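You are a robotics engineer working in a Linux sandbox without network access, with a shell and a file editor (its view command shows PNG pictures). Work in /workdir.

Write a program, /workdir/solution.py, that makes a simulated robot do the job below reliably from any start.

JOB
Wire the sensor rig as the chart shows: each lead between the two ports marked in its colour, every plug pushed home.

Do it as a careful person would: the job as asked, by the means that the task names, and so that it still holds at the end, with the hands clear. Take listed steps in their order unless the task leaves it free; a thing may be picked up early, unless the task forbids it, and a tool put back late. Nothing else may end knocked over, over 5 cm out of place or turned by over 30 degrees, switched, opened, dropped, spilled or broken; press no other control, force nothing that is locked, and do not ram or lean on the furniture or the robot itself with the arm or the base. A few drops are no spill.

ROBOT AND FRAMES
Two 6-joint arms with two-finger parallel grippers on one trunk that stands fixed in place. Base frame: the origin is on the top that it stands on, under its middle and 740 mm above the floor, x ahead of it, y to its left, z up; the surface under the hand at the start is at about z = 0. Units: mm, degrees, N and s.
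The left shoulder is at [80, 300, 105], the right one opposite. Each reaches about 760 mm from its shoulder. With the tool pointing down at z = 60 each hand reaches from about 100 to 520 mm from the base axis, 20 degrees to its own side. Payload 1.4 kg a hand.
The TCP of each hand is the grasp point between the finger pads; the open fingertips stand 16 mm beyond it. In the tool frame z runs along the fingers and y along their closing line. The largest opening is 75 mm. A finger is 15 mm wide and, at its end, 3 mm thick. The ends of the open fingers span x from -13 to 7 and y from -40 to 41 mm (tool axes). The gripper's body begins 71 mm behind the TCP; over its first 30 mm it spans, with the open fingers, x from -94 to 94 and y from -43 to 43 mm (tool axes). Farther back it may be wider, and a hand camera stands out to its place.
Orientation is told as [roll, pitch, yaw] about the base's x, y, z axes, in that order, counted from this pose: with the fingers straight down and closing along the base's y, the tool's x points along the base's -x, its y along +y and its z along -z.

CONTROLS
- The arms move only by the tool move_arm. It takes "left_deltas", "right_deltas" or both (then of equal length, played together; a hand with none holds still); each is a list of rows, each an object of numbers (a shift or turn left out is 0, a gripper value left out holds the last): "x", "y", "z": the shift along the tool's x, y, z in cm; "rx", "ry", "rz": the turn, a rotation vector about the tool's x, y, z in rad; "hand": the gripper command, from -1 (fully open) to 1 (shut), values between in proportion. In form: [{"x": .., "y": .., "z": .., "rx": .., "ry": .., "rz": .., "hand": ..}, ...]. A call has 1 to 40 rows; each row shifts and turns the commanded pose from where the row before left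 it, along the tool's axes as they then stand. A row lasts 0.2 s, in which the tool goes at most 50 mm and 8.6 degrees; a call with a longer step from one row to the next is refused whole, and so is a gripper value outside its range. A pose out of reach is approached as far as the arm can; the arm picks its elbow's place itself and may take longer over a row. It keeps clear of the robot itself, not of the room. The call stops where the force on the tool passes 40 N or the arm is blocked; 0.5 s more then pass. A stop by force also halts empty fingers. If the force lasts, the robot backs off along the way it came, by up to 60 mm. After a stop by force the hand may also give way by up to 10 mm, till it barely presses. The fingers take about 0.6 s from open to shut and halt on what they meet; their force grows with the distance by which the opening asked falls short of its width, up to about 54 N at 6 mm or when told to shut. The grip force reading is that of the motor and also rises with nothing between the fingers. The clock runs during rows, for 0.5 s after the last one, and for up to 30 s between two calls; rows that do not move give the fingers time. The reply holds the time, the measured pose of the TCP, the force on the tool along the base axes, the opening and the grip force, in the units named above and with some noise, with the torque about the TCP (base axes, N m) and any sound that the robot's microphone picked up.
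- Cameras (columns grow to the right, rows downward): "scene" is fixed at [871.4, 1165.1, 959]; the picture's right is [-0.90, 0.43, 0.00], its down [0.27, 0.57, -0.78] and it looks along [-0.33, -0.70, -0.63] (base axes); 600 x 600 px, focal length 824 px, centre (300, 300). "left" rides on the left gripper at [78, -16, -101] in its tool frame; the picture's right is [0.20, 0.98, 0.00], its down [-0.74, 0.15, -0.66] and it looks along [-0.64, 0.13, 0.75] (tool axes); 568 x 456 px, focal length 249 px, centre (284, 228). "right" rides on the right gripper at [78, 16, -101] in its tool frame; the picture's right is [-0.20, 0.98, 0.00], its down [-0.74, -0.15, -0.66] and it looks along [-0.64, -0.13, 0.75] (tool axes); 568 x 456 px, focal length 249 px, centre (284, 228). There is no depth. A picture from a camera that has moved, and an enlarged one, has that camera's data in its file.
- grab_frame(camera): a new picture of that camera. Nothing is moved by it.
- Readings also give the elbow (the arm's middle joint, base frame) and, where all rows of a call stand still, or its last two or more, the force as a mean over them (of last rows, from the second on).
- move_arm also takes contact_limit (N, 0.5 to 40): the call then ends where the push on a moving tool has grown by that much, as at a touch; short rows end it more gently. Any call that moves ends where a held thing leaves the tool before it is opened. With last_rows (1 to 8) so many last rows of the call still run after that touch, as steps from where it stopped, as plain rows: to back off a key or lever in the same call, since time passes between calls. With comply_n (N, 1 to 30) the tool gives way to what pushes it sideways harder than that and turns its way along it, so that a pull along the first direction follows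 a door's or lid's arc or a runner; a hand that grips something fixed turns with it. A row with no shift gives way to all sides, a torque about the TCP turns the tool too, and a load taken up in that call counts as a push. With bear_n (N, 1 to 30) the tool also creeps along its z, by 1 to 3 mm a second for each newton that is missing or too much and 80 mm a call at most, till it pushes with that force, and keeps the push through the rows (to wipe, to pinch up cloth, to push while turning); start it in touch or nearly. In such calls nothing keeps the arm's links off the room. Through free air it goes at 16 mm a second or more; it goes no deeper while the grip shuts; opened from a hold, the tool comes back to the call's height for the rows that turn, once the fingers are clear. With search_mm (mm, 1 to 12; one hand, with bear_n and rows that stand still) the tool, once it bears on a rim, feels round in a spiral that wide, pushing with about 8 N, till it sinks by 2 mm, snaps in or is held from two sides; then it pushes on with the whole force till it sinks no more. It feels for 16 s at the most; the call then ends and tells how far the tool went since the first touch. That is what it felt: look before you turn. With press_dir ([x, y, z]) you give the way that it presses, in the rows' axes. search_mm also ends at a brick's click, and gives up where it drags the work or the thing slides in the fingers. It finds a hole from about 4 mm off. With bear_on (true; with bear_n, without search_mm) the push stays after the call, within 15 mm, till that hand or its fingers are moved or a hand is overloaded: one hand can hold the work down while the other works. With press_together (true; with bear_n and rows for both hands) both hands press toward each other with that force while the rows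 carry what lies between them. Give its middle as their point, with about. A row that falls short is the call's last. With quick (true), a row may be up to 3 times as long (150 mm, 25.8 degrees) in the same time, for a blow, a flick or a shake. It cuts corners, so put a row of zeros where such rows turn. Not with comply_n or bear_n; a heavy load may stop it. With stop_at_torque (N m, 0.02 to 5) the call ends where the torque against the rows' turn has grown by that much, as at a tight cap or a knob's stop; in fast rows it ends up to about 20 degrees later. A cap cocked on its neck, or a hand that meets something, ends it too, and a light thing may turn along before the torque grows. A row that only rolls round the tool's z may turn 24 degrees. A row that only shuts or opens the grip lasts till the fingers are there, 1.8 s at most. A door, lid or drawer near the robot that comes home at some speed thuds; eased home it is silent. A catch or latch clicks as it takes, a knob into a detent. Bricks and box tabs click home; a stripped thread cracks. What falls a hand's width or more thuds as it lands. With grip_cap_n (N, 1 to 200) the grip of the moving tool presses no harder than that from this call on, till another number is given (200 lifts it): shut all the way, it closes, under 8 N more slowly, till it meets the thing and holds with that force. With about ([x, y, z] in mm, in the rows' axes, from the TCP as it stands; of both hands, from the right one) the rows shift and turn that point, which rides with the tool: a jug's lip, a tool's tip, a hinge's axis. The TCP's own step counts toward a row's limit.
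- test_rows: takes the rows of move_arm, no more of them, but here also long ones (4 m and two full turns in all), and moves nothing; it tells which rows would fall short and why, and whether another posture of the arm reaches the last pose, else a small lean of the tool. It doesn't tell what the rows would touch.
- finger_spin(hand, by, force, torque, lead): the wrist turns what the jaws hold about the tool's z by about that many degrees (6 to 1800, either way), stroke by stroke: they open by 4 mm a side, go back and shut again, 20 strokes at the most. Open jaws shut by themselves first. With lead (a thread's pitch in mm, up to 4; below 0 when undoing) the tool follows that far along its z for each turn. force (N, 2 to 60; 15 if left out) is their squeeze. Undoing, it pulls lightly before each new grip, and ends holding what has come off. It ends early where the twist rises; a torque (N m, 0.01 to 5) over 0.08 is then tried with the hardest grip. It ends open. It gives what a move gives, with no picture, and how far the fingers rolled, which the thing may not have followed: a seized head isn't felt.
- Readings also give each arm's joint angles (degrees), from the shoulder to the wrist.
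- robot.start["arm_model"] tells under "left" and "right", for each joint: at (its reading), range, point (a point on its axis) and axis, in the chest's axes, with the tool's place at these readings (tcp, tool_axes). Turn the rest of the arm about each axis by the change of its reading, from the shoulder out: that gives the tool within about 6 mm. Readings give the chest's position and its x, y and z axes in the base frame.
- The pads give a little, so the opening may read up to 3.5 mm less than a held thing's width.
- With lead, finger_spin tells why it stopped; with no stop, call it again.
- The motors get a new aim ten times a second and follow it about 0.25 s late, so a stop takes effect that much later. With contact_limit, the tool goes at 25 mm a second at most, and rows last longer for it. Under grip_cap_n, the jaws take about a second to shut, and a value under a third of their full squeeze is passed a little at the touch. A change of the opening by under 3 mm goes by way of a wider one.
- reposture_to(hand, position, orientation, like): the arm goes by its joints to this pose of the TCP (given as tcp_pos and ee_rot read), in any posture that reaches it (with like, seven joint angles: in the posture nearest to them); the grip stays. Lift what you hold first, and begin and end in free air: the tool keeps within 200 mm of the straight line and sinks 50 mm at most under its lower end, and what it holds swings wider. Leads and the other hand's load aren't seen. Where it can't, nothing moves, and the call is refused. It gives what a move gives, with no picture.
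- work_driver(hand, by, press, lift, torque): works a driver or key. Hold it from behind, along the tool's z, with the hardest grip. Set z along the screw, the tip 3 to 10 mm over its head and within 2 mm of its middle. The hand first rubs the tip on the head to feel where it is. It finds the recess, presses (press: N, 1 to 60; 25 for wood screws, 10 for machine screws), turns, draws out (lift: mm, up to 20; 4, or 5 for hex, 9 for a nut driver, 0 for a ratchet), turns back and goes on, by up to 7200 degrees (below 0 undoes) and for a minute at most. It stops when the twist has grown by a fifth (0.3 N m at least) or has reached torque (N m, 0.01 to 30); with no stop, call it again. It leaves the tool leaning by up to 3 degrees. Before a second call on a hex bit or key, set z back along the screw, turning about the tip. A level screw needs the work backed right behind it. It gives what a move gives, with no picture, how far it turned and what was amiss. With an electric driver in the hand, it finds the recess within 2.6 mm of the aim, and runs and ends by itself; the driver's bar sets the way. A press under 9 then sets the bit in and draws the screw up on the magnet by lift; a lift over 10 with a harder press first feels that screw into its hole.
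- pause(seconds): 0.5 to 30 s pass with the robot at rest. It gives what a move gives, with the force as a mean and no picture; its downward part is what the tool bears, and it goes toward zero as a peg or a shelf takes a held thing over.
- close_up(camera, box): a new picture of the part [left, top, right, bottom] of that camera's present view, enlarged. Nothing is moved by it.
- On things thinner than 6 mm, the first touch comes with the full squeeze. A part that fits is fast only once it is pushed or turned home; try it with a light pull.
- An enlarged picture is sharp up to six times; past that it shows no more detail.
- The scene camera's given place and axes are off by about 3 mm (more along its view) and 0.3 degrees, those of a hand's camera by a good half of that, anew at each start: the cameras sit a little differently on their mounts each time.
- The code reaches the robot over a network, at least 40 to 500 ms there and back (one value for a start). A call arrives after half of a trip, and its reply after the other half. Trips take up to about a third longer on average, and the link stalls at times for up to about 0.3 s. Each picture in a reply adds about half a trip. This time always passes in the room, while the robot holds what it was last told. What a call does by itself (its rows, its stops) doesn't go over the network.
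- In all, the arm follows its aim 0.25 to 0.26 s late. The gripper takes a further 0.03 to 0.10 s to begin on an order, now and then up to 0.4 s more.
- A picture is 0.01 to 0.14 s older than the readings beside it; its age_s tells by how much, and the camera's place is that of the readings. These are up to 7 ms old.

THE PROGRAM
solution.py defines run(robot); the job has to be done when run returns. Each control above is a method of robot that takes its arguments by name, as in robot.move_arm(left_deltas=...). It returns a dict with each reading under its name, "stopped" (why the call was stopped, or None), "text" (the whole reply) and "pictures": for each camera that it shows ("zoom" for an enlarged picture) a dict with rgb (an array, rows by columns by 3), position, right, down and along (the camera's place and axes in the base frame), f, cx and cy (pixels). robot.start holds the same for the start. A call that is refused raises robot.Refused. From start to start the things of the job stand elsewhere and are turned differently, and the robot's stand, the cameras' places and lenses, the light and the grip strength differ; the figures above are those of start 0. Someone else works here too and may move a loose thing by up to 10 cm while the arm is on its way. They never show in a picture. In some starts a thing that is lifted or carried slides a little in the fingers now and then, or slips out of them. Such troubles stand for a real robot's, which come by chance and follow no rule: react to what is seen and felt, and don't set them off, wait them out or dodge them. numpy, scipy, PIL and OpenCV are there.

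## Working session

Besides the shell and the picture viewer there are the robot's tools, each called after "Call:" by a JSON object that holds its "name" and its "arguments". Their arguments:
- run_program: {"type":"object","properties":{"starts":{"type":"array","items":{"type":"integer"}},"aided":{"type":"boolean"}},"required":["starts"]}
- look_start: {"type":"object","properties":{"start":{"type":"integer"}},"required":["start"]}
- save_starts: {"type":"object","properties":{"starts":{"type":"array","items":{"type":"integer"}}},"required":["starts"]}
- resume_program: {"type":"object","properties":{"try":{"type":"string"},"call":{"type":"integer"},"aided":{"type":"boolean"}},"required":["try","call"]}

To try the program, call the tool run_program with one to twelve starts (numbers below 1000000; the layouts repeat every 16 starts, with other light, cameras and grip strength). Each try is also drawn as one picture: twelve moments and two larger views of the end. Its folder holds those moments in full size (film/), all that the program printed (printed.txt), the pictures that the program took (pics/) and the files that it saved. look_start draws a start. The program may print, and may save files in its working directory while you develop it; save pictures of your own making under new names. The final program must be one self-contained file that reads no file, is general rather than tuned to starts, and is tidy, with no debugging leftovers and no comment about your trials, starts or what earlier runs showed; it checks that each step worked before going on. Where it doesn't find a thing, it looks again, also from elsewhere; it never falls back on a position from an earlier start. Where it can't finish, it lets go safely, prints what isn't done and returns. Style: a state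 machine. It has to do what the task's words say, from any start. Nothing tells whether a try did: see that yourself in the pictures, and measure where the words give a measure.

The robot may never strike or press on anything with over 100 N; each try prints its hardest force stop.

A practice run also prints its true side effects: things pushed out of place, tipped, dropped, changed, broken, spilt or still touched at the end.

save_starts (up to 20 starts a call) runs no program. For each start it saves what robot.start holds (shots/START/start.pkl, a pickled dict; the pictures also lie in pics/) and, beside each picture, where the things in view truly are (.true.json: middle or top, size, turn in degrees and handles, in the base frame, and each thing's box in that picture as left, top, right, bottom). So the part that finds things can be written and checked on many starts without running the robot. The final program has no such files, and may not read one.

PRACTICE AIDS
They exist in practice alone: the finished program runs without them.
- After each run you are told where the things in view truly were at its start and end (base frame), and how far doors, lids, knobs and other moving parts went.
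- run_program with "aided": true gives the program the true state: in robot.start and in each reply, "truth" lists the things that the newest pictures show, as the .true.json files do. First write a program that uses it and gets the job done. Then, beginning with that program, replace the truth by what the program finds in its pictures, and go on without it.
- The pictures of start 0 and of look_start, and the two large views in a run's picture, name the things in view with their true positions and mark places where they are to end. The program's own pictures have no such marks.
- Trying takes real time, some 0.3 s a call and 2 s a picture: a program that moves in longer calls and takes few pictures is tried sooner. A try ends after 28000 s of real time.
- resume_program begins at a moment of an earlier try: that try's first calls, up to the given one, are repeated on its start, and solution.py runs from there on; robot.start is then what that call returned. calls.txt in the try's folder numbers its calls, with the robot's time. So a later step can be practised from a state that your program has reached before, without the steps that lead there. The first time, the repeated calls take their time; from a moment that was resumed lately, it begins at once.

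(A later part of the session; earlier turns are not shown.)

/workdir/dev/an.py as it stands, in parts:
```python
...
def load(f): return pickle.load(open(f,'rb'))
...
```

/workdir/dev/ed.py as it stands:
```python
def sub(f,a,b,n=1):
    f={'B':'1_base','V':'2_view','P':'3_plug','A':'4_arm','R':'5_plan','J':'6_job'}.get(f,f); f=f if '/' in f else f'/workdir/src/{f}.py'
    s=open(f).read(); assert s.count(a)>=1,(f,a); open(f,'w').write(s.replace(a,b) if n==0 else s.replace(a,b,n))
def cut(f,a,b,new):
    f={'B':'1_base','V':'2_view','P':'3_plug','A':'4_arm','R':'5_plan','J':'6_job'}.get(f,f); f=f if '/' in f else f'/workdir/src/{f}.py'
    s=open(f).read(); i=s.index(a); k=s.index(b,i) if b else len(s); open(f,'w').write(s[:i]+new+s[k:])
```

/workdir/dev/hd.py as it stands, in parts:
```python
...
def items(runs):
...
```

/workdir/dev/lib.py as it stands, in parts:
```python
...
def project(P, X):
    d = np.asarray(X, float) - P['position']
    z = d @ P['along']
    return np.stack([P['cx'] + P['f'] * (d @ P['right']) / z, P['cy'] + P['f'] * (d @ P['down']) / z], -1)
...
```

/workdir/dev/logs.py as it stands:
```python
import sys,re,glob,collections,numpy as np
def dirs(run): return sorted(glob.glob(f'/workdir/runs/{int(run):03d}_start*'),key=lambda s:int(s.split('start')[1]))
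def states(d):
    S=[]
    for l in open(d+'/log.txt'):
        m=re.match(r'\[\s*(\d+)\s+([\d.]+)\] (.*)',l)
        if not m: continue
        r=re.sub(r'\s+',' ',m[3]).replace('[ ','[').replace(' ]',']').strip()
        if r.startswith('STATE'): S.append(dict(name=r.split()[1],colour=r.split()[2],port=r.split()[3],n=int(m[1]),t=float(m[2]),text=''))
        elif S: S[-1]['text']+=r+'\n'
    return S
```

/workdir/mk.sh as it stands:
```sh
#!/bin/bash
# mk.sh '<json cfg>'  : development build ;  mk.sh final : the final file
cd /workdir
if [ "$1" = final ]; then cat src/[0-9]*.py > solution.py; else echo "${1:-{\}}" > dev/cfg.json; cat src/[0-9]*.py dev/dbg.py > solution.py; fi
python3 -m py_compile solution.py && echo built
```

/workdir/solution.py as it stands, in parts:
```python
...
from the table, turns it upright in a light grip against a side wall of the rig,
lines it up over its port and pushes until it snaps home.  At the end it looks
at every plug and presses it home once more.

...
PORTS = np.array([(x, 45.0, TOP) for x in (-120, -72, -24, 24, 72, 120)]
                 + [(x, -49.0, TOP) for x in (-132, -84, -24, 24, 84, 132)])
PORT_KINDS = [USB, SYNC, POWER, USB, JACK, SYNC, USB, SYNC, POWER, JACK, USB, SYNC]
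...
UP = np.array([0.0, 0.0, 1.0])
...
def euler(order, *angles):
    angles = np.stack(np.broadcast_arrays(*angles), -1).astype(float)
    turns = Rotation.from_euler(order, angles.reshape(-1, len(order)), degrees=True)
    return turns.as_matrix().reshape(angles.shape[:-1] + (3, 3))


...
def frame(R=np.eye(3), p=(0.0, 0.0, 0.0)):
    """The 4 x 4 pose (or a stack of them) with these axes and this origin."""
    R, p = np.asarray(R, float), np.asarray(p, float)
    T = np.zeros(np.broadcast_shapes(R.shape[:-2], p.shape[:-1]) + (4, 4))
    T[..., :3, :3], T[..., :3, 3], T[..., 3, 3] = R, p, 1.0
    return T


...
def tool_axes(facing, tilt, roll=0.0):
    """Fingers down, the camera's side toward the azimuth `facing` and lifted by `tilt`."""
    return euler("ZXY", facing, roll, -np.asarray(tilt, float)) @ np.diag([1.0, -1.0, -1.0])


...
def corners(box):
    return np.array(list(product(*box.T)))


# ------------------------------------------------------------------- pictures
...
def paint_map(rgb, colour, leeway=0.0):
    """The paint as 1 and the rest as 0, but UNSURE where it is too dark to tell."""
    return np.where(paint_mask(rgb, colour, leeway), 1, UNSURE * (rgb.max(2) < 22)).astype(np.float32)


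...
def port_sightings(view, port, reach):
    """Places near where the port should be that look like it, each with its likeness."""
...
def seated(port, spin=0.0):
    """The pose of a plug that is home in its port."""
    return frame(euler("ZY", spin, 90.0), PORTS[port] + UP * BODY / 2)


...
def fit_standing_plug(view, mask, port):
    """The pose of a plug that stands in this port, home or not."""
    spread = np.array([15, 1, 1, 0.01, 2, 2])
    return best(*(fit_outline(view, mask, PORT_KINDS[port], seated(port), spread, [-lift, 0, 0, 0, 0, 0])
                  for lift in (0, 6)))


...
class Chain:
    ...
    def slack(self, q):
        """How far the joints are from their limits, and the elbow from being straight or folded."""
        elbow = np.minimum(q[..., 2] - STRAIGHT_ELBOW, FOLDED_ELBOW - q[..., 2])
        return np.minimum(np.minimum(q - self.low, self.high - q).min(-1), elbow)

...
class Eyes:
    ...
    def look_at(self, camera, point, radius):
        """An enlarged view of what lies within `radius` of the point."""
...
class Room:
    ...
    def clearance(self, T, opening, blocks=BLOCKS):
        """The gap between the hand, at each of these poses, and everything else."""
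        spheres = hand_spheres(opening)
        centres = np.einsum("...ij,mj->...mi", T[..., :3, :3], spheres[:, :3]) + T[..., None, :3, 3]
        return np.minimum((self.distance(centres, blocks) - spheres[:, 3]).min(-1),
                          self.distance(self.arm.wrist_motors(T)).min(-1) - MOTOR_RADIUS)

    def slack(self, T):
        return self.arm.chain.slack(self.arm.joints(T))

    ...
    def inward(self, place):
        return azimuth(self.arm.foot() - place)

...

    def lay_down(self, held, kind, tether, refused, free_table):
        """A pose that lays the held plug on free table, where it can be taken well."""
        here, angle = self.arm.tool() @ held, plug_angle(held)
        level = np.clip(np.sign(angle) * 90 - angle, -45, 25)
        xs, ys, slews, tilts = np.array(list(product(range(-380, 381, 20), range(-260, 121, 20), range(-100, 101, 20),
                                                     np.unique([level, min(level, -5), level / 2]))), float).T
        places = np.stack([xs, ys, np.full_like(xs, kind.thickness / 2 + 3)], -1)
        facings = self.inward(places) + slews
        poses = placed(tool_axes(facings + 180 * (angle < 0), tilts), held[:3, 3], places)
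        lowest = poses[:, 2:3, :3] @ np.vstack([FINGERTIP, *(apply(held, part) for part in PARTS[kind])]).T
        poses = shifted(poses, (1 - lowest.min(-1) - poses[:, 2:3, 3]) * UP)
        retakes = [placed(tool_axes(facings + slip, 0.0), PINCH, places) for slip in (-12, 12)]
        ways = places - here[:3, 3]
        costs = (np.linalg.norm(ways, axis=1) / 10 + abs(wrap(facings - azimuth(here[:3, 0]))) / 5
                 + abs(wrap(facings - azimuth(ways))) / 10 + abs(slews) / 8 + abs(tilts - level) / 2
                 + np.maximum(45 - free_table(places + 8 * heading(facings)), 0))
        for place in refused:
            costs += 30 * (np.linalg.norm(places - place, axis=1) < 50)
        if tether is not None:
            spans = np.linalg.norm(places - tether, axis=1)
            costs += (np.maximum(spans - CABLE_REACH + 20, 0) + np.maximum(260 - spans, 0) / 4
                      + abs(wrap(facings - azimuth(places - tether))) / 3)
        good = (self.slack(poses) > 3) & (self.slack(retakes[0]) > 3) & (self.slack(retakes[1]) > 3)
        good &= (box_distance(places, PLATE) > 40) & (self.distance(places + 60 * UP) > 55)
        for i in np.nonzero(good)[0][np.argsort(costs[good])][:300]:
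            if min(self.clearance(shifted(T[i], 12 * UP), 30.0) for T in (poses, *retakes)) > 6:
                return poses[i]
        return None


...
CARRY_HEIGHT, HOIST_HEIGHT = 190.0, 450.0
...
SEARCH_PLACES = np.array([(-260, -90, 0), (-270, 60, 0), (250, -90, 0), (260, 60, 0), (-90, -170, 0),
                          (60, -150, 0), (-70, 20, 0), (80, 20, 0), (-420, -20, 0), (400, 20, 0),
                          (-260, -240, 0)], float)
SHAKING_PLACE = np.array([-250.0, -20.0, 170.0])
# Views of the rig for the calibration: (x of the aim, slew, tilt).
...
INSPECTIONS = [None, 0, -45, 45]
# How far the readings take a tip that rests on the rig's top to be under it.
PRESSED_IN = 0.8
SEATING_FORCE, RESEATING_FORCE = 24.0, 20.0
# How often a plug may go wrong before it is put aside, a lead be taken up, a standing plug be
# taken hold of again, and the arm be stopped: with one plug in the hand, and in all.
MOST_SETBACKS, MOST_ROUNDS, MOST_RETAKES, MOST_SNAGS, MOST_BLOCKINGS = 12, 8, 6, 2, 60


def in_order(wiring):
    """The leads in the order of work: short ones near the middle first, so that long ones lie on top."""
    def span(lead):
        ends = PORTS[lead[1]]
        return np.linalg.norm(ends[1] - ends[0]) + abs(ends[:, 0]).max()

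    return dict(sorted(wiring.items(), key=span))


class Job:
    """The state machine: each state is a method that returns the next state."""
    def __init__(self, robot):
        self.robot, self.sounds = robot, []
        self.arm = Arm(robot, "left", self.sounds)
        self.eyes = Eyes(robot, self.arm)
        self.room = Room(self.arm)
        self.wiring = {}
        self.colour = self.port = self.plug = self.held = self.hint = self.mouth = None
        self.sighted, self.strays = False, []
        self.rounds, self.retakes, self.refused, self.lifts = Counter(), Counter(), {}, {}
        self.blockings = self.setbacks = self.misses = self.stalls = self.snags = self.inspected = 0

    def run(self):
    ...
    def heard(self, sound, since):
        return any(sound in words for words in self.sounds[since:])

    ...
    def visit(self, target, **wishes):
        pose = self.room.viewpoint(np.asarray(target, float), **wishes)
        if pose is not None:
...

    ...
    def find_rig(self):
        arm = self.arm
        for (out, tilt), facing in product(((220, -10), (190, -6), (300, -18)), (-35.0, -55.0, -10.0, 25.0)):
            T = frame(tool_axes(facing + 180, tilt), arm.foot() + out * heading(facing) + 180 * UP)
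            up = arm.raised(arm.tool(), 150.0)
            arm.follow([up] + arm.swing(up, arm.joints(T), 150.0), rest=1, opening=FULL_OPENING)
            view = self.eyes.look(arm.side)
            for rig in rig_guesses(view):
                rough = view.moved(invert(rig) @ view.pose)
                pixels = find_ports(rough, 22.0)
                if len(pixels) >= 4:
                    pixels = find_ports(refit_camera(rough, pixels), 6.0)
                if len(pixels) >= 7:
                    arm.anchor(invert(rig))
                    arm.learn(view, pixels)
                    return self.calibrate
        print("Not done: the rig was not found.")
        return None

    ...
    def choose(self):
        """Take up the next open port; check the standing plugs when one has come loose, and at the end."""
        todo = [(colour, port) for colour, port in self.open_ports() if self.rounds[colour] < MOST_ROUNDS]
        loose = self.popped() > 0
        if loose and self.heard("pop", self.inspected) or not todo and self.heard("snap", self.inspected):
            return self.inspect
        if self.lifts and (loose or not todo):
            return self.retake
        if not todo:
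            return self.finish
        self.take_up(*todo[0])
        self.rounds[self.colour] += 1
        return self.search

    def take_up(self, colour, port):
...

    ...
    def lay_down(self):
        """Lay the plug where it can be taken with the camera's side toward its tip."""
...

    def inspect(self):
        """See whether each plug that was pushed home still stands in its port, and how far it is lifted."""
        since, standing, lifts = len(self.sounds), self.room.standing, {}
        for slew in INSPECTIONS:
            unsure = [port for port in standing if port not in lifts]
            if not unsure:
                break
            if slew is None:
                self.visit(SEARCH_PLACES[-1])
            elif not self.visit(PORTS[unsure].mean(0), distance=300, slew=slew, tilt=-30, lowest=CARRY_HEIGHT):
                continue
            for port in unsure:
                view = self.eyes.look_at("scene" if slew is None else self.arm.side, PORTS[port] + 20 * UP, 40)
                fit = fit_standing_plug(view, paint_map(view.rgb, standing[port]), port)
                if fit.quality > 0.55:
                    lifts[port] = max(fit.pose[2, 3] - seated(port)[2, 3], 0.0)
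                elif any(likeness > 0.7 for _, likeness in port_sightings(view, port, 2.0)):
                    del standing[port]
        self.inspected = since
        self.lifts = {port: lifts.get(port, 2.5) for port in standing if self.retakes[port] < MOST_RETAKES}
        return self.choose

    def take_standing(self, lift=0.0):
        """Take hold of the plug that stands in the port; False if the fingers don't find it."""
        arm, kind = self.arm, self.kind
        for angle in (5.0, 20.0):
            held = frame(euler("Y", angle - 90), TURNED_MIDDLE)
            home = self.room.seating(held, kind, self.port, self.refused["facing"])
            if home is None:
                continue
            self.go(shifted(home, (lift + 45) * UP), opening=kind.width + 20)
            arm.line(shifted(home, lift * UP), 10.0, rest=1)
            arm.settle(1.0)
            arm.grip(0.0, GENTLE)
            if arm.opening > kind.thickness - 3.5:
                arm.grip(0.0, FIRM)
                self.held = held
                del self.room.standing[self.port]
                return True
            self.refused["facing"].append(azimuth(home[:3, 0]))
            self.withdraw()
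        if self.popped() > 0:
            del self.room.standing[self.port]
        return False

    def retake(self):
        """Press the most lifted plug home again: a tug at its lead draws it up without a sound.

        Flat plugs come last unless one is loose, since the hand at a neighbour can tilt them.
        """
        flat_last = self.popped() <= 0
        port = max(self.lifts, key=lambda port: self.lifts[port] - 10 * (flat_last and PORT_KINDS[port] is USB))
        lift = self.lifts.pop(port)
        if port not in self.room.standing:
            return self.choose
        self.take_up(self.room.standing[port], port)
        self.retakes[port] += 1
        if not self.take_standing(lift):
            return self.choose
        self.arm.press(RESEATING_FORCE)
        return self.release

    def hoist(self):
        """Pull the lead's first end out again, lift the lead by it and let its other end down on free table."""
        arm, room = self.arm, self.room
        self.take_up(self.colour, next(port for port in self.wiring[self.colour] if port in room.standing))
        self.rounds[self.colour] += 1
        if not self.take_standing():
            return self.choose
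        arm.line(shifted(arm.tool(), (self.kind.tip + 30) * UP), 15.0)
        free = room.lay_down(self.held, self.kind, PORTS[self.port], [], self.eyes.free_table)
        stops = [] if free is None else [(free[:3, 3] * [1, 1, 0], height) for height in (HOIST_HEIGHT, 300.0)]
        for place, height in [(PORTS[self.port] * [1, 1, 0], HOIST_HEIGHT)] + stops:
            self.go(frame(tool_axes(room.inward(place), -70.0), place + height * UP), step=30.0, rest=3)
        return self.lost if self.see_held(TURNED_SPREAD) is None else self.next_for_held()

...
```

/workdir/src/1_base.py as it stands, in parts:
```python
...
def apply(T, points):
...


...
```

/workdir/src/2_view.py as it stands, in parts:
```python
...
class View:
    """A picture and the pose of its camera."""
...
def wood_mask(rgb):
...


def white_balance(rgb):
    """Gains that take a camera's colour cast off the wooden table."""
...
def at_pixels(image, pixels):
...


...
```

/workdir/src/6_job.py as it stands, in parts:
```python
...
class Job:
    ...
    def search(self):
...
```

```bash
cd /workdir; grep -n "standing\|retake\|lifts" dev/dbg.py; cat dev/rt.py; grep -h "stand" runs/049_start125/log.txt | tail -30 | cut -c1-160; ls runs/049_start125/v | wc -l; ls runs/049_start125/st | wc -l
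```

```text
47:                     colour=JOB.colour, port=JOB.port, held=JOB.held, standing=dict(JOB.room.standing), chart=JOB.room.chart, base=A.base(), truth=PX.truth), open(f'v/{PX.n:04d}.pkl', 'wb'))
58:wrapf(G, 'fit_standing_plug', lambda r, dt, v, m, p: log(f'  stands v{v.n} port {p} q {r.quality:.2f}', r.pose[:3, 3] - seated(p)[:3, 3]))
125:    t0 = time.time(); seq = []; n0 = len(job.room.standing); tt = None
132:            if name == 'choose' and CFG.get('survey') and job.room.standing and len(job.room.standing) % CFG['survey'] == 0:
138:            if name == 'choose' and CFG.get('film', True) and job.room.standing:
140:            if name in ('retake', 'finish'):
144:            if name == CFG.get('stop') or len(job.room.standing) - n0 >= CFG.get('plugs', 99) and name == 'choose' and job.open_ports() or PX.t - tt > CFG.get('time', 1e9): break
152:    print(f'plugs {len(job.room.standing)} popped {job.popped()} rounds {sum(job.rounds.values())} sim {PX.t:.0f}s real {time.time() - t0:.0f}s cpu {time.process_time():.0f}s')
"""retakes: stats and troubles"""
from logs import *
n=0; ops=collections.defaultdict(list)
for run in sys.argv[1:]:
  for d in dirs(run):
    S=states(d)
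    for i,s in enumerate(S):
        if s['name']!='retake': continue
        n+=1; nx=S[i+1]; t=s['text']+(nx['text'] if nx['name']=='release' else '')
        o=re.search(r'grip 0.00 60.00 -> (\S+)',t)
        if o: ops[nx['colour']].append(float(o[1]))
        if 'heard' in t or 'passed' in t or nx['name']!='release' or 'SHORT' in t:
            print(d[-11:],s['n'],nx['name'],nx['colour'],nx['port'],o and o[1],re.findall(r'heard \w+|passed|SHORT',s['text']),re.findall(r'heard \w+|passed|SHORT',nx['text']))
    h=[l for s in S if s['name']=='finish' for l in s['text'].split('\n') if l.startswith('heights')]
    print(d[-11:],h[-1][8:] if h else None)
print(n,{c:np.percentile(v,[0,10,50,90,100]).round(1).tolist() for c,v in ops.items()})
[ 449  749.2]   stands v449 port 8 q 0.27 [-0.4 -0.5  0.6]
[ 450  749.2]   stands v450 port 2 q 0.93 [-0.2 -0.2 -0.2]
[ 451  749.2]   stands v451 port 9 q 0.81 [ 0.1  0.  -0.6]
[ 452  749.2]   stands v452 port 4 q 0.00 [0. 0. 0.]
[ 453  749.2]   stands v453 port 1 q 0.86 [-0.1 -0.2  0.1]
[ 454  749.2]   stands v454 port 7 q 0.65 [-0.2 -0.3 -0.4]
[ 455  749.2]   stands v455 port 5 q 0.88 [-0.1 -0.2  0. ]
[ 457  756.6]   stands v457 port 8 q 0.20 [-0.9 -0.7 -1.2]
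[ 459  759.9]   stands v459 port 8 q 0.18 [-1.2  0.3 -1.1]
[ 461  764.6]   stands v461 port 8 q 0.36 [-0.   0.4  0.2]
[ 763 1257.2]   stands v763 port 8 q 0.25 [-0.3 -0.3  0.3]
[ 764 1257.2]   stands v764 port 2 q 0.91 [-0.  -0.  -0.3]
[ 765 1257.2]   stands v765 port 1 q 0.85 [-0.  -0.1 -0. ]
[ 766 1257.2]   stands v766 port 7 q 0.60 [ 0.  -0.  -0.5]
[ 767 1257.2]   stands v767 port 5 q 0.87 [ 0.1 -0.  -0.2]
[ 768 1257.2]   stands v768 port 9 q 0.97 [ 0.1  0.  -0.7]
[ 769 1257.2]   stands v769 port 4 q 0.71 [-0.1 -0.1 -0.3]
[ 770 1257.2]   stands v770 port 11 q 0.86 [ 0.1 -0.  -0.8]
[ 771 1257.2]   stands v771 port 6 q 0.71 [ 0.2  0.3 -0.3]
[ 772 1257.2]   stands v772 port 3 q 0.74 [0.1 0.1 0.2]
[ 773 1257.2]   stands v773 port 10 q 0.88 [-1.1 -1.   0. ]
[ 774 1257.2]   stands v774 port 0 q 0.38 [-0.9 -1.   2. ]
[ 776 1266.9]   stands v776 port 8 q 0.13 [-0.5 -0.2 -0.6]
[ 777 1266.9]   stands v777 port 0 q 0.42 [-1.  -1.1  0.3]
[ 779 1270.7]   stands v779 port 8 q 0.10 [-0.8  0.3 -3. ]
[ 780 1270.7]   stands v780 port 0 q 0.20 [-2.  -0.3 -2.1]
[ 782 1275.8]   stands v782 port 8 q 0.14 [-0.2  0.6 -0.2]
[ 783 1275.8]   stands v783 port 0 q 0.36 [-0.1 -0.1  7.9]
240
180
```

```bash
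cd /workdir; python3 - <<'E'
from PIL import Image
a=[Image.open(f'shots/{s}/pics/000_scene.png').convert('RGB') for s in (131,143)]
im=Image.new('RGB',(1200,600)); [im.paste(x,(600*i,0)) for i,x in enumerate(a)]; im.save('v/a.png')
E
```

```text
(no output)
```

View /workdir/v/a.png

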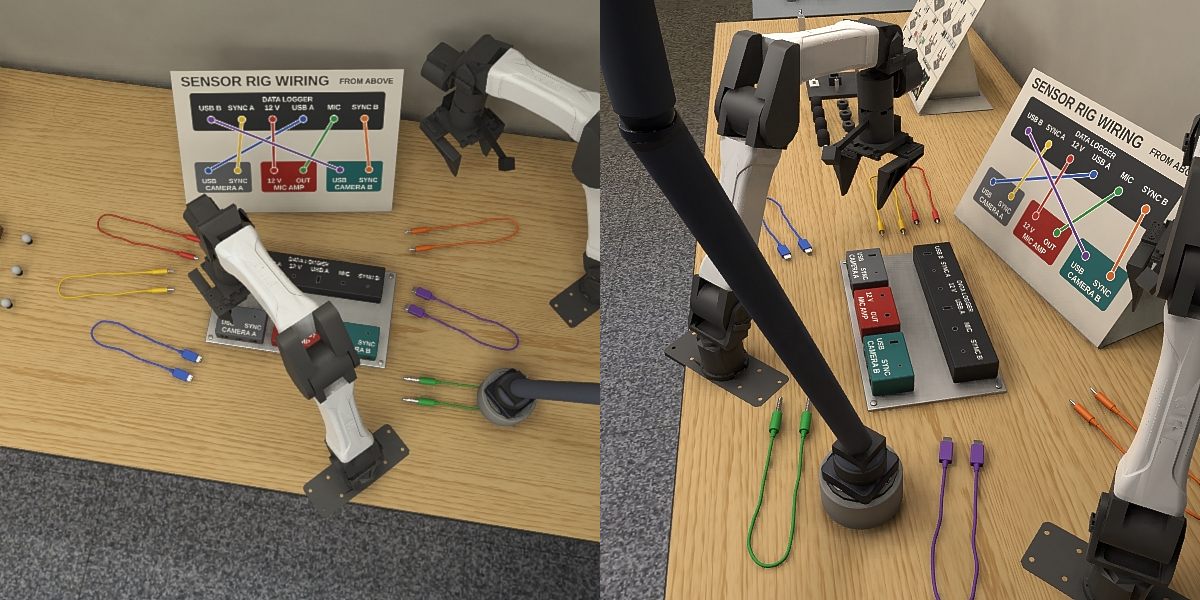

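```bash
cd /workdir; sed -n 1,56p dev/dbg.py | cut -c1-220; sed -n 100,155p dev/dbg.py | cut -c1-220; cat dev/logs.py; grep -h -B1 -A2 "STATE finish" runs/049_start11[5789]/log.txt | cut -c1-200
```

```text
# ======================= development wrapper (never part of the final file)
import pickle, os, time, traceback, json
np.set_printoptions(precision=1, suppress=True, linewidth=200)
CFG = json.load(open('/workdir/dev/cfg.json'))
START = os.path.basename(os.getcwd()).split('start')[-1]
CFG.update(CFG.get('by', {}).get(START, {}))
class Proxy:
    def __init__(s, robot, n=0):
        s._r, s.n, s.t, s.truth, s.Refused = robot, n, 0, None, robot.Refused
        s.start = robot.start
    def __getattr__(s, name):
        def f(**kw):
            s.n += 1
            try: r = getattr(s._r, name)(**kw)
            except s.Refused as e: log('  REFUSED', name, str(e)[:300]); raise
            s.t = r.get('time_s', s.t)
            if r.get('truth'): s.truth = r['truth']
            if r.get('heard'): log('  heard', r['heard'])
            if r.get('stopped'): log('  STOPPED', r['stopped'].split('; the commanded')[0].replace('stopped in ', '').replace(' (left hand)', ''))
            for k in r:
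                if 'out of reach' in k: log('  SHORT', k, r[k])
            return r
        return f
LOG = open('log.txt', 'w'); PX = None; JOB = None; NV = [0]; MOVES = []
def log(*a):
    LOG.write(f'[{PX.n:4d} {PX.t:6.1f}] ' + ' '.join(f'{x:.2f}' if isinstance(x, float) else str(x) for x in a) + '\n'); LOG.flush()
def pp(T): return f'{T[:3,3]} az {azimuth(T[:3,0]):.0f} el {np.degrees(np.arcsin(T[2,0])):.0f} roll {np.degrees(np.arcsin(T[2,1])):.0f}'
def truth_near(T):
    if not PX.truth: return ''
    c = apply(T, [(JOB.kind.tip - 10) / 2, 0, 0]); B = JOB.arm.base()
    things = PX.truth['things'] if isinstance(PX.truth, dict) else PX.truth
    ts = [t for t in things if t['name'] == JOB.colour + ' plug' and 'centre' in t]
    if not ts: return 'T none'
    t = min(ts, key=lambda t: np.linalg.norm(apply(B, t['centre']) - c))
    return f"T dz {c[2] - t['centre'][2]:.1f} dxy {(c - apply(B, t['centre']))[:2].round()} tilt {np.degrees(np.arccos(-T[2, 0])):.1f}/{t.get('tilt')}"
def wrapf(owner, name, after):
    f = owner[name] if isinstance(owner, dict) else getattr(owner, name)
    def g(*a, **k):
        t = time.process_time(); r = f(*a, **k); after(r, time.process_time() - t, *a, **k); return r
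    if isinstance(owner, dict): owner[name] = g
    else: setattr(owner, name, g)
def save_view(v, dt, eyes, cam, *a):
    v.n = PX.n; os.makedirs('v', exist_ok=True); A = eyes.arm
    if cam != 'scene' and JOB.held is not None: log('    drift', A.tool()[:3, 3] - A.tool(A.chain.inverse(A.read))[:3, 3])
    pickle.dump(dict(png=cv2.imencode('.png', v.rgb, [cv2.IMWRITE_PNG_COMPRESSION, 1])[1], pose=v.pose, focal=v.focal, centre=v.centre, cam=cam, tool=A.tool(), q=A.q, opening=A.opening,
                     colour=JOB.colour, port=JOB.port, held=JOB.held, standing=dict(JOB.room.standing), chart=JOB.room.chart, base=A.base(), truth=PX.truth), open(f'v/{PX.n:04d}.pkl', 'wb'))
wrapf(Eyes, 'look', save_view); wrapf(Eyes, 'look_at', save_view)
G = globals()
wrapf(G, 'fit_loose_plug', lambda r, dt, v, m, k, *a: log(f'  loose v{v.n} q {r.quality:.2f}', pp(r.pose), f'({dt:.1f}s)', truth_near(r.pose)))
FITS = []
wrapf(G, 'fit_held_plug', lambda r, dt, v, m, k, *a: FITS.append((r, dt, v, k, a[1])))
def log_fits(*_, **__):
    for n, (r, dt, v, k, e) in enumerate(sorted(FITS, key=lambda f: -f[0].score - 3.5 * (f is FITS[0]))):
        log(f'  {"alt" if n else "held"} v{v.n} q {r.quality:.2f} phi {plug_angle(e):.0f}>{plug_angle(r.pose):.1f} c', r.pose[:3, 3], 'tip', apply(r.pose, tip_of(k)), 'o', JOB.arm.opening, f'({dt:.1f}s) sc {r.score:.0f}'
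    FITS.clear()
    return ' '.join(out[p] for p in sorted(out))
def snapshot(job, name):
    d = lambda o, skip: {k: v for k, v in o.__dict__.items() if k not in skip and not callable(v)}
    os.makedirs('st', exist_ok=True)
    pickle.dump(dict(state=name, job=d(job, ('robot', 'arm', 'eyes', 'room', 'sounds')), arm=d(job.arm, ('robot', 'sounds', 'chain')), eyes=d(job.eyes, ('robot', 'arm', 'first')), room=d(job.room, ('arm',))), open(f'st/{
def run(robot):
    global PX, JOB
    cv2.setNumThreads(1)
    PX = Proxy(robot); res = None
    if 'arm_model' not in robot.start or CFG.get('resume'):
        res = CFG['resume']; PX.start = pickle.load(open(f'/workdir/{res[0]}/start.pkl', 'rb')); PX.n = res[1]
    pickle.dump(dict(PX.start), open('start.pkl', 'wb'))
    JOB = job = Job(PX); state = job.prepare
    if res:
        k = max(int(f[:4]) for f in os.listdir(f'/workdir/{res[0]}/st') if int(f[:4]) <= res[1])
        S = pickle.load(open(f'/workdir/{res[0]}/st/{k:04d}.pkl', 'rb'))
        for key, o in dict(job=job, arm=job.arm, eyes=job.eyes, room=job.room).items(): o.__dict__.update(S[key])
        if k != res[1]: job.arm.note(robot.start); job.arm.aim, job.arm.goal = job.arm.read, job.arm.q
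        state = getattr(job, CFG.get('state') or S['state'])
    G.update(CFG.get('set', {}))
    log(os.getcwd())
    if CFG.get('exp'):
        try: exec(open('/workdir/dev/' + CFG['exp']).read(), dict(G, job=job, arm=job.arm, robot=PX, PX=PX))
        except Exception: print(traceback.format_exc()[-900:])
        return
    t0 = time.time(); seq = []; n0 = len(job.room.standing); tt = None
    try:
        while state is not None:
            name = state.__name__; snapshot(job, name); tt = PX.t if tt is None or tt == 0 else tt
            log('STATE', name, job.colour, job.port); seq.append(name if name != 'choose' else '|')
            if name == 'choose' and CFG.get('only'): job.wiring = {c: job.wiring[c] for c in CFG['only']}
            if name == 'search' and job.tether is not None and job.colour in CFG.get('hoist', []): CFG['hoist'].remove(job.colour); state = job.hoist; continue
            if name == 'choose' and CFG.get('survey') and job.room.standing and len(job.room.standing) % CFG['survey'] == 0:
                try:
                    for sl in (-60, 0, 60):
                        job.arm.grip(75.) if sl == -60 else None
                        if job.visit((0, -10, 70), distance=380, slew=sl, tilt=-25, lowest=215): log('  survey', sl, PX.n + 1, pp(job.arm.tool())); job.eyes.look('left')
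                except Blocked: log('survey blocked')
            if name == 'choose' and CFG.get('film', True) and job.room.standing:
                v = job.eyes.look_at('scene', np.array([0, -30., 0]), 300); cv2.imwrite(f'film_{PX.n:04d}.jpg', v.rgb[..., ::-1])
            if name in ('retake', 'finish'):
                v = job.eyes.look_at('scene', np.array([0, 0., 40]), 220); log('  heights', heights())
            if name == CFG.get('exp_at'):
                exec(open('/workdir/dev/' + CFG['exp_file']).read(), dict(G, job=job, arm=job.arm, robot=PX, PX=PX)); state = None; break
            if name == CFG.get('stop') or len(job.room.standing) - n0 >= CFG.get('plugs', 99) and name == 'choose' and job.open_ports() or PX.t - tt > CFG.get('time', 1e9): break
            state = job.step(state)
    except Exception:
        log(traceback.format_exc()); print(traceback.format_exc()[-700:])
    try:
        if state is not None and job.held is None and CFG.get('inspect', True): log('STATE last_inspect x x'); job.inspect()
    except Exception: log(traceback.format_exc())
    pickle.dump(MOVES, open('moves.pkl', 'wb'))
    print(f'plugs {len(job.room.standing)} popped {job.popped()} rounds {sum(job.rounds.values())} sim {PX.t:.0f}s real {time.time() - t0:.0f}s cpu {time.process_time():.0f}s')
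import sys,re,glob,collections,numpy as np
def dirs(run): return sorted(glob.glob(f'/workdir/runs/{int(run):03d}_start*'),key=lambda s:int(s.split('start')[1]))
def states(d):
    S=[]
    for l in open(d+'/log.txt'):
        m=re.match(r'\[\s*(\d+)\s+([\d.]+)\] (.*)',l)
        if not m: continue
        r=re.sub(r'\s+',' ',m[3]).replace('[ ','[').replace(' ]',']').strip()
        if r.startswith('STATE'): S.append(dict(name=r.split()[1],colour=r.split()[2],port=r.split()[3],n=int(m[1]),t=float(m[2]),text=''))
        elif S: S[-1]['text']+=r+'\n'
    return S
[ 737 1167.4] STATE choose yellow 7
[ 738 1167.4] STATE finish yellow 7
[ 739 1167.4]   heights 0:56/2 1:53/1 2:56/2 3:56/2 4:45/1 6:56/4 7:54/1 8:55/1 9:45/0 10:56/3
[ 740 1171.4]     move [-238.5 -243.9  134.9] az -9 el -10 roll -0 err [-1.9 -0.8 -2.9] 1.1deg  o 25.00 
--
[ 942 1586.1] STATE choose purple 0
[ 943 1586.1] STATE finish purple 0
[ 944 1586.1]   heights 0:56/1 1:54/0 2:56/3 3:56/1 4:45/0 6:56/2 7:54/1 8:55/1 9:45/1 10:56/2
[ 945 1590.2]     move [-262.1 -240.2  136.8] az -11 el -0 roll -0 err [ 0.4 -1.2 -0.1] 0.5deg  o 31.20 
--
[ 721 1332.0] STATE choose purple 0
[ 722 1332.0] STATE finish purple 0
[ 723 1332.0]   heights 0:56/2 1:53/1 2:56/1 3:56/3 4:45/1 6:56/2 7:53/0 8:56/1 9:45/0 10:56/2
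[ 724 1336.9]     move [-262.  -240.2  136.6] az -11 el -0 roll 0 err [-0.3  0.9 -1.2] 0.5deg  o 31.10 
--
[ 704 1139.4] STATE choose blue 3
[ 705 1139.4] STATE finish blue 3
[ 706 1139.4]   heights 0:56/2 1:53/1 2:56/1 3:56/2 4:46/0 6:56/2 7:53/0 8:56/2 9:45/0 10:56/2
[ 707 1144.5]     move [-238.4 -243.4  135. ] az -7 el -10 roll 0 err [ 0.1  0.3 -2.2] 0.5deg  o 31.00 
```

```bash
cd /workdir; grep -c "STATE hoist" runs/04[0-9]_start*/log.txt | grep -v ":0"; echo; grep -c "STATE shake_off" runs/04[0-9]_start*/log.txt | grep -v ":0"
```

```text
runs/042_start1/log.txt:1
runs/042_start4/log.txt:1
runs/042_start8/log.txt:2
runs/043_start20/log.txt:2
runs/043_start25/log.txt:1
runs/043_start27/log.txt:1
runs/043_start28/log.txt:1
runs/047_start102/log.txt:1
runs/047_start105/log.txt:1
runs/047_start97/log.txt:1
runs/047_start99/log.txt:1
runs/049_start121/log.txt:1
runs/049_start125/log.txt:2

runs/046_start13/log.txt:1
runs/047_start105/log.txt:1
runs/047_start111/log.txt:1
runs/047_start99/log.txt:1
runs/049_start120/log.txt:1
```

```bash
cd /workdir/dev; cat > ho.py <<'E'
from logs import *
for run in sys.argv[1:]:
  for d in dirs(run):
    S=states(d)
    for i,s in enumerate(S):
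        if s['name']!='hoist': continue
        ld=re.search(r'laydown (\[.*?\])',s['text'])
        prev=[x['name'][:4] for x in S[max(0,i-9):i]]
        nxt=[]
        for x in S[i+1:]:
            nxt.append(x['name'][:4]+('!' if 'heard pop' in x['text'] else ''))
            if sum(n.startswith('rele') for n in nxt)==2 or len(nxt)>26: break
        print(d[-12:],s['n'],s['colour'],s['port'],ld and ld[1],re.findall(r'heard (\w+)',s['text']),'\n    before',' '.join(prev),'\n    after',' '.join(nxt))
E
python3 ho.py 42 43 47 49
python3 - <<'E'
import sys,pickle,glob,numpy as np,cv2
sys.path.insert(0,'/workdir'); import solution as s
for r in ('049_start115','049_start117','049_start118','049_start114','049_start127','049_start120'):
    for f in sorted(glob.glob(f'/workdir/runs/{r}/v/*.pkl'))[8:16]:
        d=pickle.load(open(f,'rb'))
        if d['cam']=='scene':
            st=pickle.load(open(f'/workdir/runs/{r}/start.pkl','rb'))['pictures']['scene']
            rgb=cv2.transform(st['rgb'],np.diag(s.white_balance(st['rgb'])))
            v=s.View(rgb,d['pose'],st['f'],(299.5,299.5))
            w=s.wood_mask(rgb).astype(np.float32)
            out=[]
            for x in (-400,-300,-200,-100):
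                ys=np.arange(-500,-150,2.0); P=np.stack([ys*0+x,ys,ys*0],-1)
                val=s.at_pixels(w,v.project(P)); k=np.nonzero(np.convolve(val>0.5,np.ones(8),'valid')==8)[0]
                out.append(ys[k[0]] if len(k) else None)
            print(r,out,'foot',s.apply(d['base'],[80,300,0]).round()); break
E
```

```text
s/042_start1 54 green 9 [0.3 -195. 52.8] ['pop'] 
    before sear pick turn line touc push rele choo sear 
    after line touc push rele choo sear pick turn line touc push rele
s/042_start4 68 blue 3 [-42.3 -215.6 35.1] ['pop'] 
    before lay_ pick turn line touc push rele choo sear 
    after line touc push rele choo sear pick turn turn turn turn turn line touc push line turn turn line touc push line lay_ pick sear pick turn
s/042_start8 55 red 8 [-196.9 -156.1 36.1] ['pop'] 
    before sear pick turn line touc push rele choo sear 
    after line touc push rele choo sear pick turn turn line touc push rele
s/042_start8 164 yellow 7 [-138.6 -195.2 38.8] ['pop', 'pop'] 
    before sear pick turn line touc push rele choo sear 
    after line touc push rele choo insp choo sear pick sear pick sear pick lay_ pick turn line touc push rele
/043_start20 600 red 8 None [] 
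    before sear pick sear pick sear pick sear pick put_ 
    after lost sear pick sear pick sear pick sear pick sear pick sear pick back sear pick sear pick sear pick sear back sear pick put_ choo sear
/043_start20 953 red 2 [-60. -255. 36.1] ['pop'] 
    before sear pick sear pick sear pick sear pick put_ 
    after line touc push rele choo sear pick turn line touc push rele
/043_start25 657 purple 0 [275.5 -117.9 35.1] ['pop'] 
    before pick turn line touc push rele choo sear put_ 
    after lost lay_ pick sear pick turn line touc push rele choo sear pick turn line touc push rele
/043_start27 247 green 4 None ['pop'] 
    before pick sear pick lay_ pick turn back lost put_ 
    after back line touc push rele choo sear pick lay_ pick turn line touc push rele
/043_start28 639 orange 11 [276.8 -136.1 38.8] ['pop'] 
    before touc push line touc push rele choo sear put_ 
    after line touc push rele choo sear pick turn line touc push line touc push rele
/047_start97 465 yellow 1 [-41.4 -255.2 40.1] ['pop'] 
    before pick turn line touc push rele choo sear put_ 
    after line touc push rele choo sear pick turn line touc push rele
/047_start99 604 purple 0 [-58.2 -255.3 36.] ['pop', 'pop'] 
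    before insp choo reta rele choo reta choo sear put_ 
    after lost lay_ pick sear pick turn lost lay_ pick turn line touc push rele choo insp choo reta rele
047_start102 863 blue 3 None [] 
    before rele choo reta rele choo reta back sear put_ 
    after lost sear pick lay_ back lay_ back lay_ back lay_ back lay_ back lost lay_ back lost lay_ back lost lay_ back lost lay_ back lost lay_
047_start105 933 yellow 1 [-40.6 -215. 40.1] ['pop'] 
    before sear pick sear pick sear pick sear pick put_ 
    after line touc push rele choo insp choo reta rele
049_start121 556 blue 3 [16.3 -176.6 36.] ['pop'] 
    before push line touc push line lay_ pick sear put_ 
    after line touc push line lay_ pick turn lay_ pick turn line touc push rele choo insp choo sear pick lay_ pick lay_ pick turn line touc push
049_start125 425 orange 11 [277.1 -135.9 40.1] ['pop', 'pop'] 
    before touc push line touc push rele choo sear put_ 
    after line touc push rele choo insp choo sear put_ hois! line touc push rele
049_start125 499 green 4 [275.4 -77.9 54.7] ['pop'] 
    before line touc push rele choo insp choo sear put_ 
    after line touc push rele choo sear pick turn line touc push rele
049_start115 [np.float64(-354.0), np.float64(-354.0), np.float64(-352.0), np.float64(-354.0)] foot [ 139. -290.    1.]
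049_start117 [np.float64(-354.0), np.float64(-354.0), np.float64(-354.0), np.float64(-354.0)] foot [  39. -285.    1.]
049_start118 [np.float64(-356.0), np.float64(-356.0), np.float64(-356.0), np.float64(-354.0)] foot [  35. -283.    2.]
049_start114 [np.float64(-240.0), np.float64(-250.0), np.float64(-258.0), np.float64(-264.0)] foot [ 131. -289.   -1.]
049_start127 [np.float64(-192.0), np.float64(-212.0), np.float64(-354.0), np.float64(-178.0)] foot [  32. -281.   -0.]
049_start120 [np.float64(-354.0), np.float64(-354.0), np.float64(-354.0), np.float64(-354.0)] foot [  22. -275.    1.]
```

```bash
cd /workdir/dev; cat > li.py <<'E'
from logs import *
HOME={0:56,3:56,6:56,10:56,1:53,5:53,7:53,11:53,2:55.5,8:55.5,4:45,9:45}
R=[];uns=[]
for run in sys.argv[1:]:
  for d in dirs(run):
    S=states(d)
    for i,s in enumerate(S[:-2]):
        if s['name']!='inspect' or S[i+2]['name'] not in('retake','finish'): continue
        h=re.search(r'heights (.*)',S[i+2]['text'])
        if not h: continue
        H={int(a):(float(b)-HOME[int(a)],c) for a,b,c in re.findall(r'(\d+):(\d+)/(\w+)',h[1])}
        got={}
        for p,q,v in re.findall(r'stands v\d+ port (\d+) q (\S+) \[(.*?)\]',s['text']):
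            v=np.array(v.split(),float); got.setdefault(int(p),[]).append((float(q),v))
        for p,l in got.items():
            if p not in H: continue
            q,v=l[-1]
            if q>0.55: R.append((d[-12:],s['n'],p,len(l),q,v,H[p]))
            else: uns.append((d[-12:],s['n'],p,H[p],[(a,b[2]) for a,b in l]))
e=np.array([r[5][2]-r[6][0] for r in R]); print(len(R),len(uns),np.percentile(e,[0,1,10,50,90,99,100]).round(1))
for r in R:
    if r[5][2]>0.9 or r[6][0]>1.2: print(*r)
print('unsure',collections.Counter(u[2] for u in uns))
for u in uns:
    if u[3][0]>1.2: print(*u)
E
python3 li.py 47 49 | sed 's/np.float64//g'
```

```text
247 49 [-3.  -2.7 -1.2 -0.4  0.5  2.6  3.5]
/047_start99 513 1 1 0.59 [0.2 0.2 3.5] (0.0, '1')
/047_start99 513 0 1 0.58 [0.1 0.1 3. ] (0.0, '2')
047_start101 655 10 1 0.59 [0.1 0.2 2.2] (0.0, '2')
047_start102 698 10 1 0.91 [0.2 0.3 2.8] (1.0, '4')
047_start110 731 2 2 0.73 [0.  0.3 1.9] (0.5, '2')
047_start111 896 10 1 0.81 [0.3 1.  1.2] (0.0, '4')
049_start115 575 1 2 0.63 [-0.2 -0.4  1.8] (0.0, '0')
049_start115 575 6 1 0.78 [0.3 0.3 1.7] (0.0, '2')
049_start116 624 2 2 0.68 [-0.5 -0.1  0.7] (1.5, '1')
049_start119 544 1 2 0.68 [-0.1 -0.4  1.1] (0.0, '1')
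049_start120 1252 9 2 0.87 [-0.3  0.2  1.2] (1.0, '0')
049_start120 1252 6 2 0.74 [0.9 1.4 1.7] (1.0, '2')
049_start120 1252 0 2 0.68 [1.2 0.9 2.4] (1.0, '7')
049_start120 1252 10 2 0.63 [-2.4  1.   5.2] (2.0, '11')
049_start121 970 2 2 0.66 [-0.3  0.1  1.5] (0.5, '3')
049_start121 970 1 1 0.56 [-0.1 -0.1  2.4] (3.0, '0')
049_start121 970 7 1 0.59 [-0.1 -0.   0.2] (2.0, '1')
049_start123 748 10 2 0.75 [-1. -0.  1.] (0.0, '1')
unsure Counter({8: 30, 0: 12, 4: 2, 1: 1, 6: 1, 2: 1, 10: 1, 3: 1})
```

```bash
cd /workdir/dev; cat > e51.py <<'E'
from ed import *
# loose leads stay away from the table's edge
sub('R','''    def lay_down(self, held, kind, tether, refused, free_table):
        """A pose that lays the held plug on free table, where it can be taken well."""
''','''    def lay_down(self, held, kind, tether, refused, free_table, front):
        """A pose that lays the held plug on free table behind y = `front`, where it can be taken well."""
''')
sub('R','''list(product(range(-380, 381, 20), range(-260, 121, 20), range(-100, 101, 20),
                                                     np.unique([level, min(level, -5), level / 2]))), float).T''','''list(product(
            range(-380, 381, 20), range(front, 121, 20), range(-100, 101, 20),
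            np.unique([level, min(level, -5), level / 2]))), float).T''')
sub('J','''SHAKING_PLACE = np''','''# How near the table's front edge (as y) a plug is laid: with its lead plugged in, and with it loose.
TETHERED_FRONT, LOOSE_FRONT = -260, -160
SHAKING_PLACE = np''')
sub('J','''        arm = self.arm
        pose = self.room.lay_down(self.held, self.kind, self.tether, self.refused["place"], self.eyes.free_table)
''','''        arm, front = self.arm, LOOSE_FRONT if self.tether is None else TETHERED_FRONT
        pose = self.room.lay_down(self.held, self.kind, self.tether, self.refused["place"],
                                  self.eyes.free_table, front)
''')
sub('J','''[], self.eyes.free_table)''','''[], self.eyes.free_table, LOOSE_FRONT)''')
# closing pass and the check after it
sub('J','''# How far the readings take a tip''','''# A standing plug that is seen this far over its seat is not home; one that can't be seen is taken to be so.
LIFTED, UNSEEN_LIFT = 1.2, 2.5
# How far the readings take a tip''')
cut('J','# How often a plug may go wrong','\n\ndef in_order','''# How often a plug may go wrong before it is put aside, a lead be taken up, a standing plug be
# taken hold of again, and the finished rig be looked over.
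MOST_SETBACKS, MOST_ROUNDS, MOST_RETAKES, MOST_CHECKS = 12, 8, 10, 2
# How often the arm may be stopped: with one plug in the hand, and in all.
MOST_SNAGS, MOST_BLOCKINGS = 2, 60
''')
sub('J','''        self.rounds, self.retakes, self.refused, self.lifts = Counter(), Counter(), {}, {}
        self.blockings = self.setbacks = self.misses = self.stalls = self.snags = self.inspected = 0
''','''        self.rounds, self.retakes, self.refused, self.due = Counter(), Counter(), {}, []
        self.blockings = self.setbacks = self.misses = self.stalls = self.snags = 0
        self.inspected = self.checks_left = 0
''')
sub('J','''        if self.lifts and (loose or not todo):
            return self.retake
        if not todo:
            return self.finish
''','''        if self.due and (loose or not todo):
            return self.retake
        if not todo:
            return self.inspect if self.checks_left else self.finish
''')
cut('J','    def inspect(self):','    def take_standing','''    def see_lifts(self):
        """How far each standing plug that can be made out is lifted; a port that is seen empty is open again."""
        standing, lifts = self.room.standing, {}
        for slew in INSPECTIONS:
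            unsure = [port for port in standing if port not in lifts]
            if not unsure:
                break
            if slew is None:
                self.visit(SEARCH_PLACES[-1])
            elif not self.visit(PORTS[unsure].mean(0), distance=300, slew=slew, tilt=-30, lowest=CARRY_HEIGHT):
                continue
            for port in unsure:
                view = self.eyes.look_at("scene" if slew is None else self.arm.side, PORTS[port] + 20 * UP, 40)
                fit = fit_standing_plug(view, paint_map(view.rgb, standing[port]), port)
                if fit.quality > 0.55:
                    lifts[port] = fit.pose[2, 3] - seated(port)[2, 3]
                elif any(likeness > 0.7 for _, likeness in port_sightings(view, port, 2.0)):
                    del standing[port]
        return lifts

    def inspect(self):
        """Decide which standing plugs are due to be pressed again.

        The lifted ones come first.  If a plug has gone in or come out since the last look, all
        follow, and those of the long leads last, since the hand tugs at these from other ports.
        """
        since, changed = len(self.sounds), self.heard("snap", self.inspected) or self.heard("pop", self.inspected)
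        seen = self.see_lifts()
        lifts = [(seen.get(port, UNSEEN_LIFT * changed), port) for port in self.room.standing]
        self.due = [(lift, port) for lift, port in sorted(lifts, reverse=True) if lift > LIFTED]
        if changed:
            self.due += [(0.0, port) for ports in in_order(self.wiring).values() for port in ports]
            self.checks_left = MOST_CHECKS
        else:
            self.checks_left = self.checks_left - 1 if self.due else 0
        self.inspected = since
        return self.choose

''')
cut('J','    def retake(self):','        self.take_up(self.room.standing[port], port)','''    def retake(self):
        """Press the next due plug home again: a tug at its lead draws it up without a sound."""
        lift, port = self.due.pop(0)
        if port not in self.room.standing or self.retakes[port] >= MOST_RETAKES:
            return self.choose
''')
sub('B','''At the end it looks
at every plug and presses it home once more.''','''At the end it presses
every plug home once more and looks whether all have stayed there.''')
E
python3 e51.py; cd ..; awk 'length>120{print FILENAME": "FNR": "length}' src/*.py; grep -n "self.lifts" src/*.py dev/dbg.py; ./mk.sh final; cp solution.py /tmp/sol_final.py
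cat > dev/hp.py <<'E'
import sys,pickle,glob,numpy as np,types
sys.path.insert(0,'/tmp'); import sol_final as s
from logs import *
np.set_printoptions(precision=0,suppress=True)
def load(d,k):
    robot=types.SimpleNamespace(start=pickle.load(open(d+'/start.pkl','rb')))
    job=s.Job(robot); S=pickle.load(open(f'{d}/st/{k:04d}.pkl','rb'))
    for key,o in dict(job=job,arm=job.arm,eyes=job.eyes,room=job.room).items(): o.__dict__.update(S[key])
    return job
for d in ('/workdir/runs/049_start115','/workdir/runs/049_start117','/workdir/runs/049_start127'):
    S=[x for x in states(d) if x['name']=='release'][:12]
    print(d, list(s.in_order(load(d,S[0]['n']).wiring)))
    for x in S:
        job=load(d,x['n']); room=job.room; held=s.frame(s.euler('Y',5-90),s.TURNED_MIDDLE); port=int(x['port']); out=[]
        for front in (-260,-160):
            f=room.lay_down(held,s.PORT_KINDS[port],s.PORTS[port],[],job.eyes.free_table,front)
            if f is None: out.append(None); continue
            p=f[:3,3]*[1,1,0]; T=np.array([s.frame(s.tool_axes(room.inward(p),-70.),p+h*s.UP) for h in (450,300)])
            out.append(f'{p[:2]} sl {room.slack(T)} cl {room.clearance(T,12)}')
        print('  ',x['colour'],port,*out,sep=' | ')
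E
cd dev; python3 hp.py
```

```text
built
/workdir/runs/049_start115 ['red', 'green', 'yellow', 'orange', 'blue', 'purple']
   | red | 2 | [236. -38.] sl [20. 24.] cl [226. 122.] | [236. -38.] sl [20. 24.] cl [226. 122.]
   | red | 8 | [ -98. -255.] sl [18. 24.] cl [236. 106.] | [-119. -158.] sl [23. 26.] cl [258. 146.]
   | green | 9 | [ -58. -255.] sl [13. 23.] cl [225.  83.] | [ -97. -156.] sl [21. 25.] cl [249. 132.]
   | green | 4 | [ -97. -156.] sl [21. 25.] cl [249. 132.] | [ -97. -156.] sl [21. 25.] cl [249. 132.]
   | yellow | 7 | [-158. -255.] sl [23. 26.] cl [261. 152.] | [  56. -157.] sl [ 7. 24.] cl [220.  71.]
   | yellow | 1 | [  -1. -195.] sl [ 9. 24.] cl [221.  73.] | [-139. -158.] sl [24. 27.] cl [268. 162.]
   | orange | 5 | [ 277. -136.] sl [12. 23.] cl [191.  79.] | [ 277. -136.] sl [12. 23.] cl [191.  79.]
   | orange | 11 | [ 275. -118.] sl [14. 23.] cl [197.  85.] | [ 275. -118.] sl [14. 23.] cl [197.  85.]
   | blue | 6 | [-199. -255.] sl [22. 30.] cl [284. 187.] | [  58. -159.] sl [ 7. 25.] cl [220.  71.]
   | blue | 3 | [ -59. -195.] sl [16. 23.] cl [230.  94.] | [ -99. -158.] sl [21. 25.] cl [250. 132.]
   | purple | 10 | [295. -78.] sl [19. 24.] cl [190. 113.] | [295. -78.] sl [19. 24.] cl [190. 113.]
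   | purple | 0 | [  16. -177.] sl [ 9. 24.] cl [221.  72.] | [  39. -158.] sl [ 9. 24.] cl [221.  72.]
/workdir/runs/049_start117 ['red', 'green', 'yellow', 'orange', 'blue', 'purple']
   | red | 2 | [-197. -156.] sl [21. 25.] cl [248. 130.] | [-197. -156.] sl [21. 25.] cl [248. 130.]
   | red | 8 | [-158. -255.] sl [13. 24.] cl [225.  82.] | [-237. -156.] sl [24. 27.] cl [266. 159.]
   | green | 9 | [-157. -216.] sl [15. 24.] cl [227.  87.] | [-116. -157.] sl [14. 24.] cl [226.  85.]
   | green | 4 | [256. -18.] sl [23. 30.] cl [154. 111.] | [256. -18.] sl [23. 30.] cl [154. 111.]
   | yellow | 1 | [-217. -156.] sl [23. 26.] cl [257. 144.] | [-217. -156.] sl [23. 26.] cl [257. 144.]
   | yellow | 7 | [-158. -255.] sl [13. 24.] cl [225.  82.] | [-177. -156.] sl [20. 24.] cl [241. 116.]
   | orange | 11 | [-116. -157.] sl [14. 24.] cl [226.  85.] | [-116. -157.] sl [14. 24.] cl [226.  85.]
   | orange | 5 | [ 199. -175.] sl [10. 24.] cl [152.  73.] | [256. -18.] sl [23. 30.] cl [154. 111.]
   | blue | 6 | [-198. -255.] sl [18. 24.] cl [235. 105.] | [-358. -156.] sl [-1. 42.] cl [338. 232.]
   | blue | 3 | [-137. -176.] sl [15. 24.] cl [227.  87.] | [-159. -159.] sl [18. 24.] cl [235. 104.]
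   | purple | 10 | [-137. -176.] sl [15. 24.] cl [227.  87.] | [-118. -159.] sl [14. 24.] cl [226.  85.]
   | purple | 0 | [-179. -195.] sl [18. 24.] cl [235. 104.] | [-317.  -96.] sl [ 5. 40.] cl [323. 186.]
/workdir/runs/049_start127 ['red', 'green', 'yellow', 'orange', 'blue', 'purple']
   | red | 2 | [-137. -176.] sl [15. 25.] cl [226.  84.] | [-139. -158.] sl [16. 24.] cl [228.  90.]
   | red | 8 | [-158. -235.] sl [14. 25.] cl [225.  81.] | [-139. -159.] sl [16. 24.] cl [228.  90.]
   | green | 9 | [-137. -196.] sl [14. 25.] cl [224.  79.] | [-116. -157.] sl [14. 25.] cl [225.  81.]
   | green | 4 | [-116. -137.] sl [16. 24.] cl [227.  88.] | [-116. -137.] sl [16. 24.] cl [227.  88.]
   | yellow | 1 | [-139. -195.] sl [14. 25.] cl [224.  80.] | [ -80. -155.] sl [11. 25.] cl [221.  73.]
   | yellow | 7 | [-178. -255.] sl [16. 24.] cl [228.  89.] | [-317. -116.] sl [ 9. 38.] cl [317. 214.]
   | orange | 5 | [ 199. -175.] sl [11. 25.] cl [144.  74.] | [ -99. -158.] sl [12. 25.] cl [222.  76.]
   | orange | 11 | [-116. -157.] sl [14. 25.] cl [225.  81.] | [-116. -157.] sl [14. 25.] cl [225.  81.]
   | blue | 6 | [-198. -255.] sl [18. 25.] cl [233. 101.] | [-377. -116.] sl [-19.  48.] cl [358. 231.]
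   | blue | 3 | [-137. -176.] sl [15. 25.] cl [226.  84.] | [-159. -159.] sl [18. 25.] cl [233. 100.]
   | purple | 10 | [-137. -176.] sl [15. 25.] cl [226.  84.] | [-118. -159.] sl [14. 25.] cl [225.  82.]
   | purple | 0 | [-101. -195.] sl [ 9. 26.] cl [221.  71.] | [ -84. -158.] sl [11. 25.] cl [221.  73.]
```

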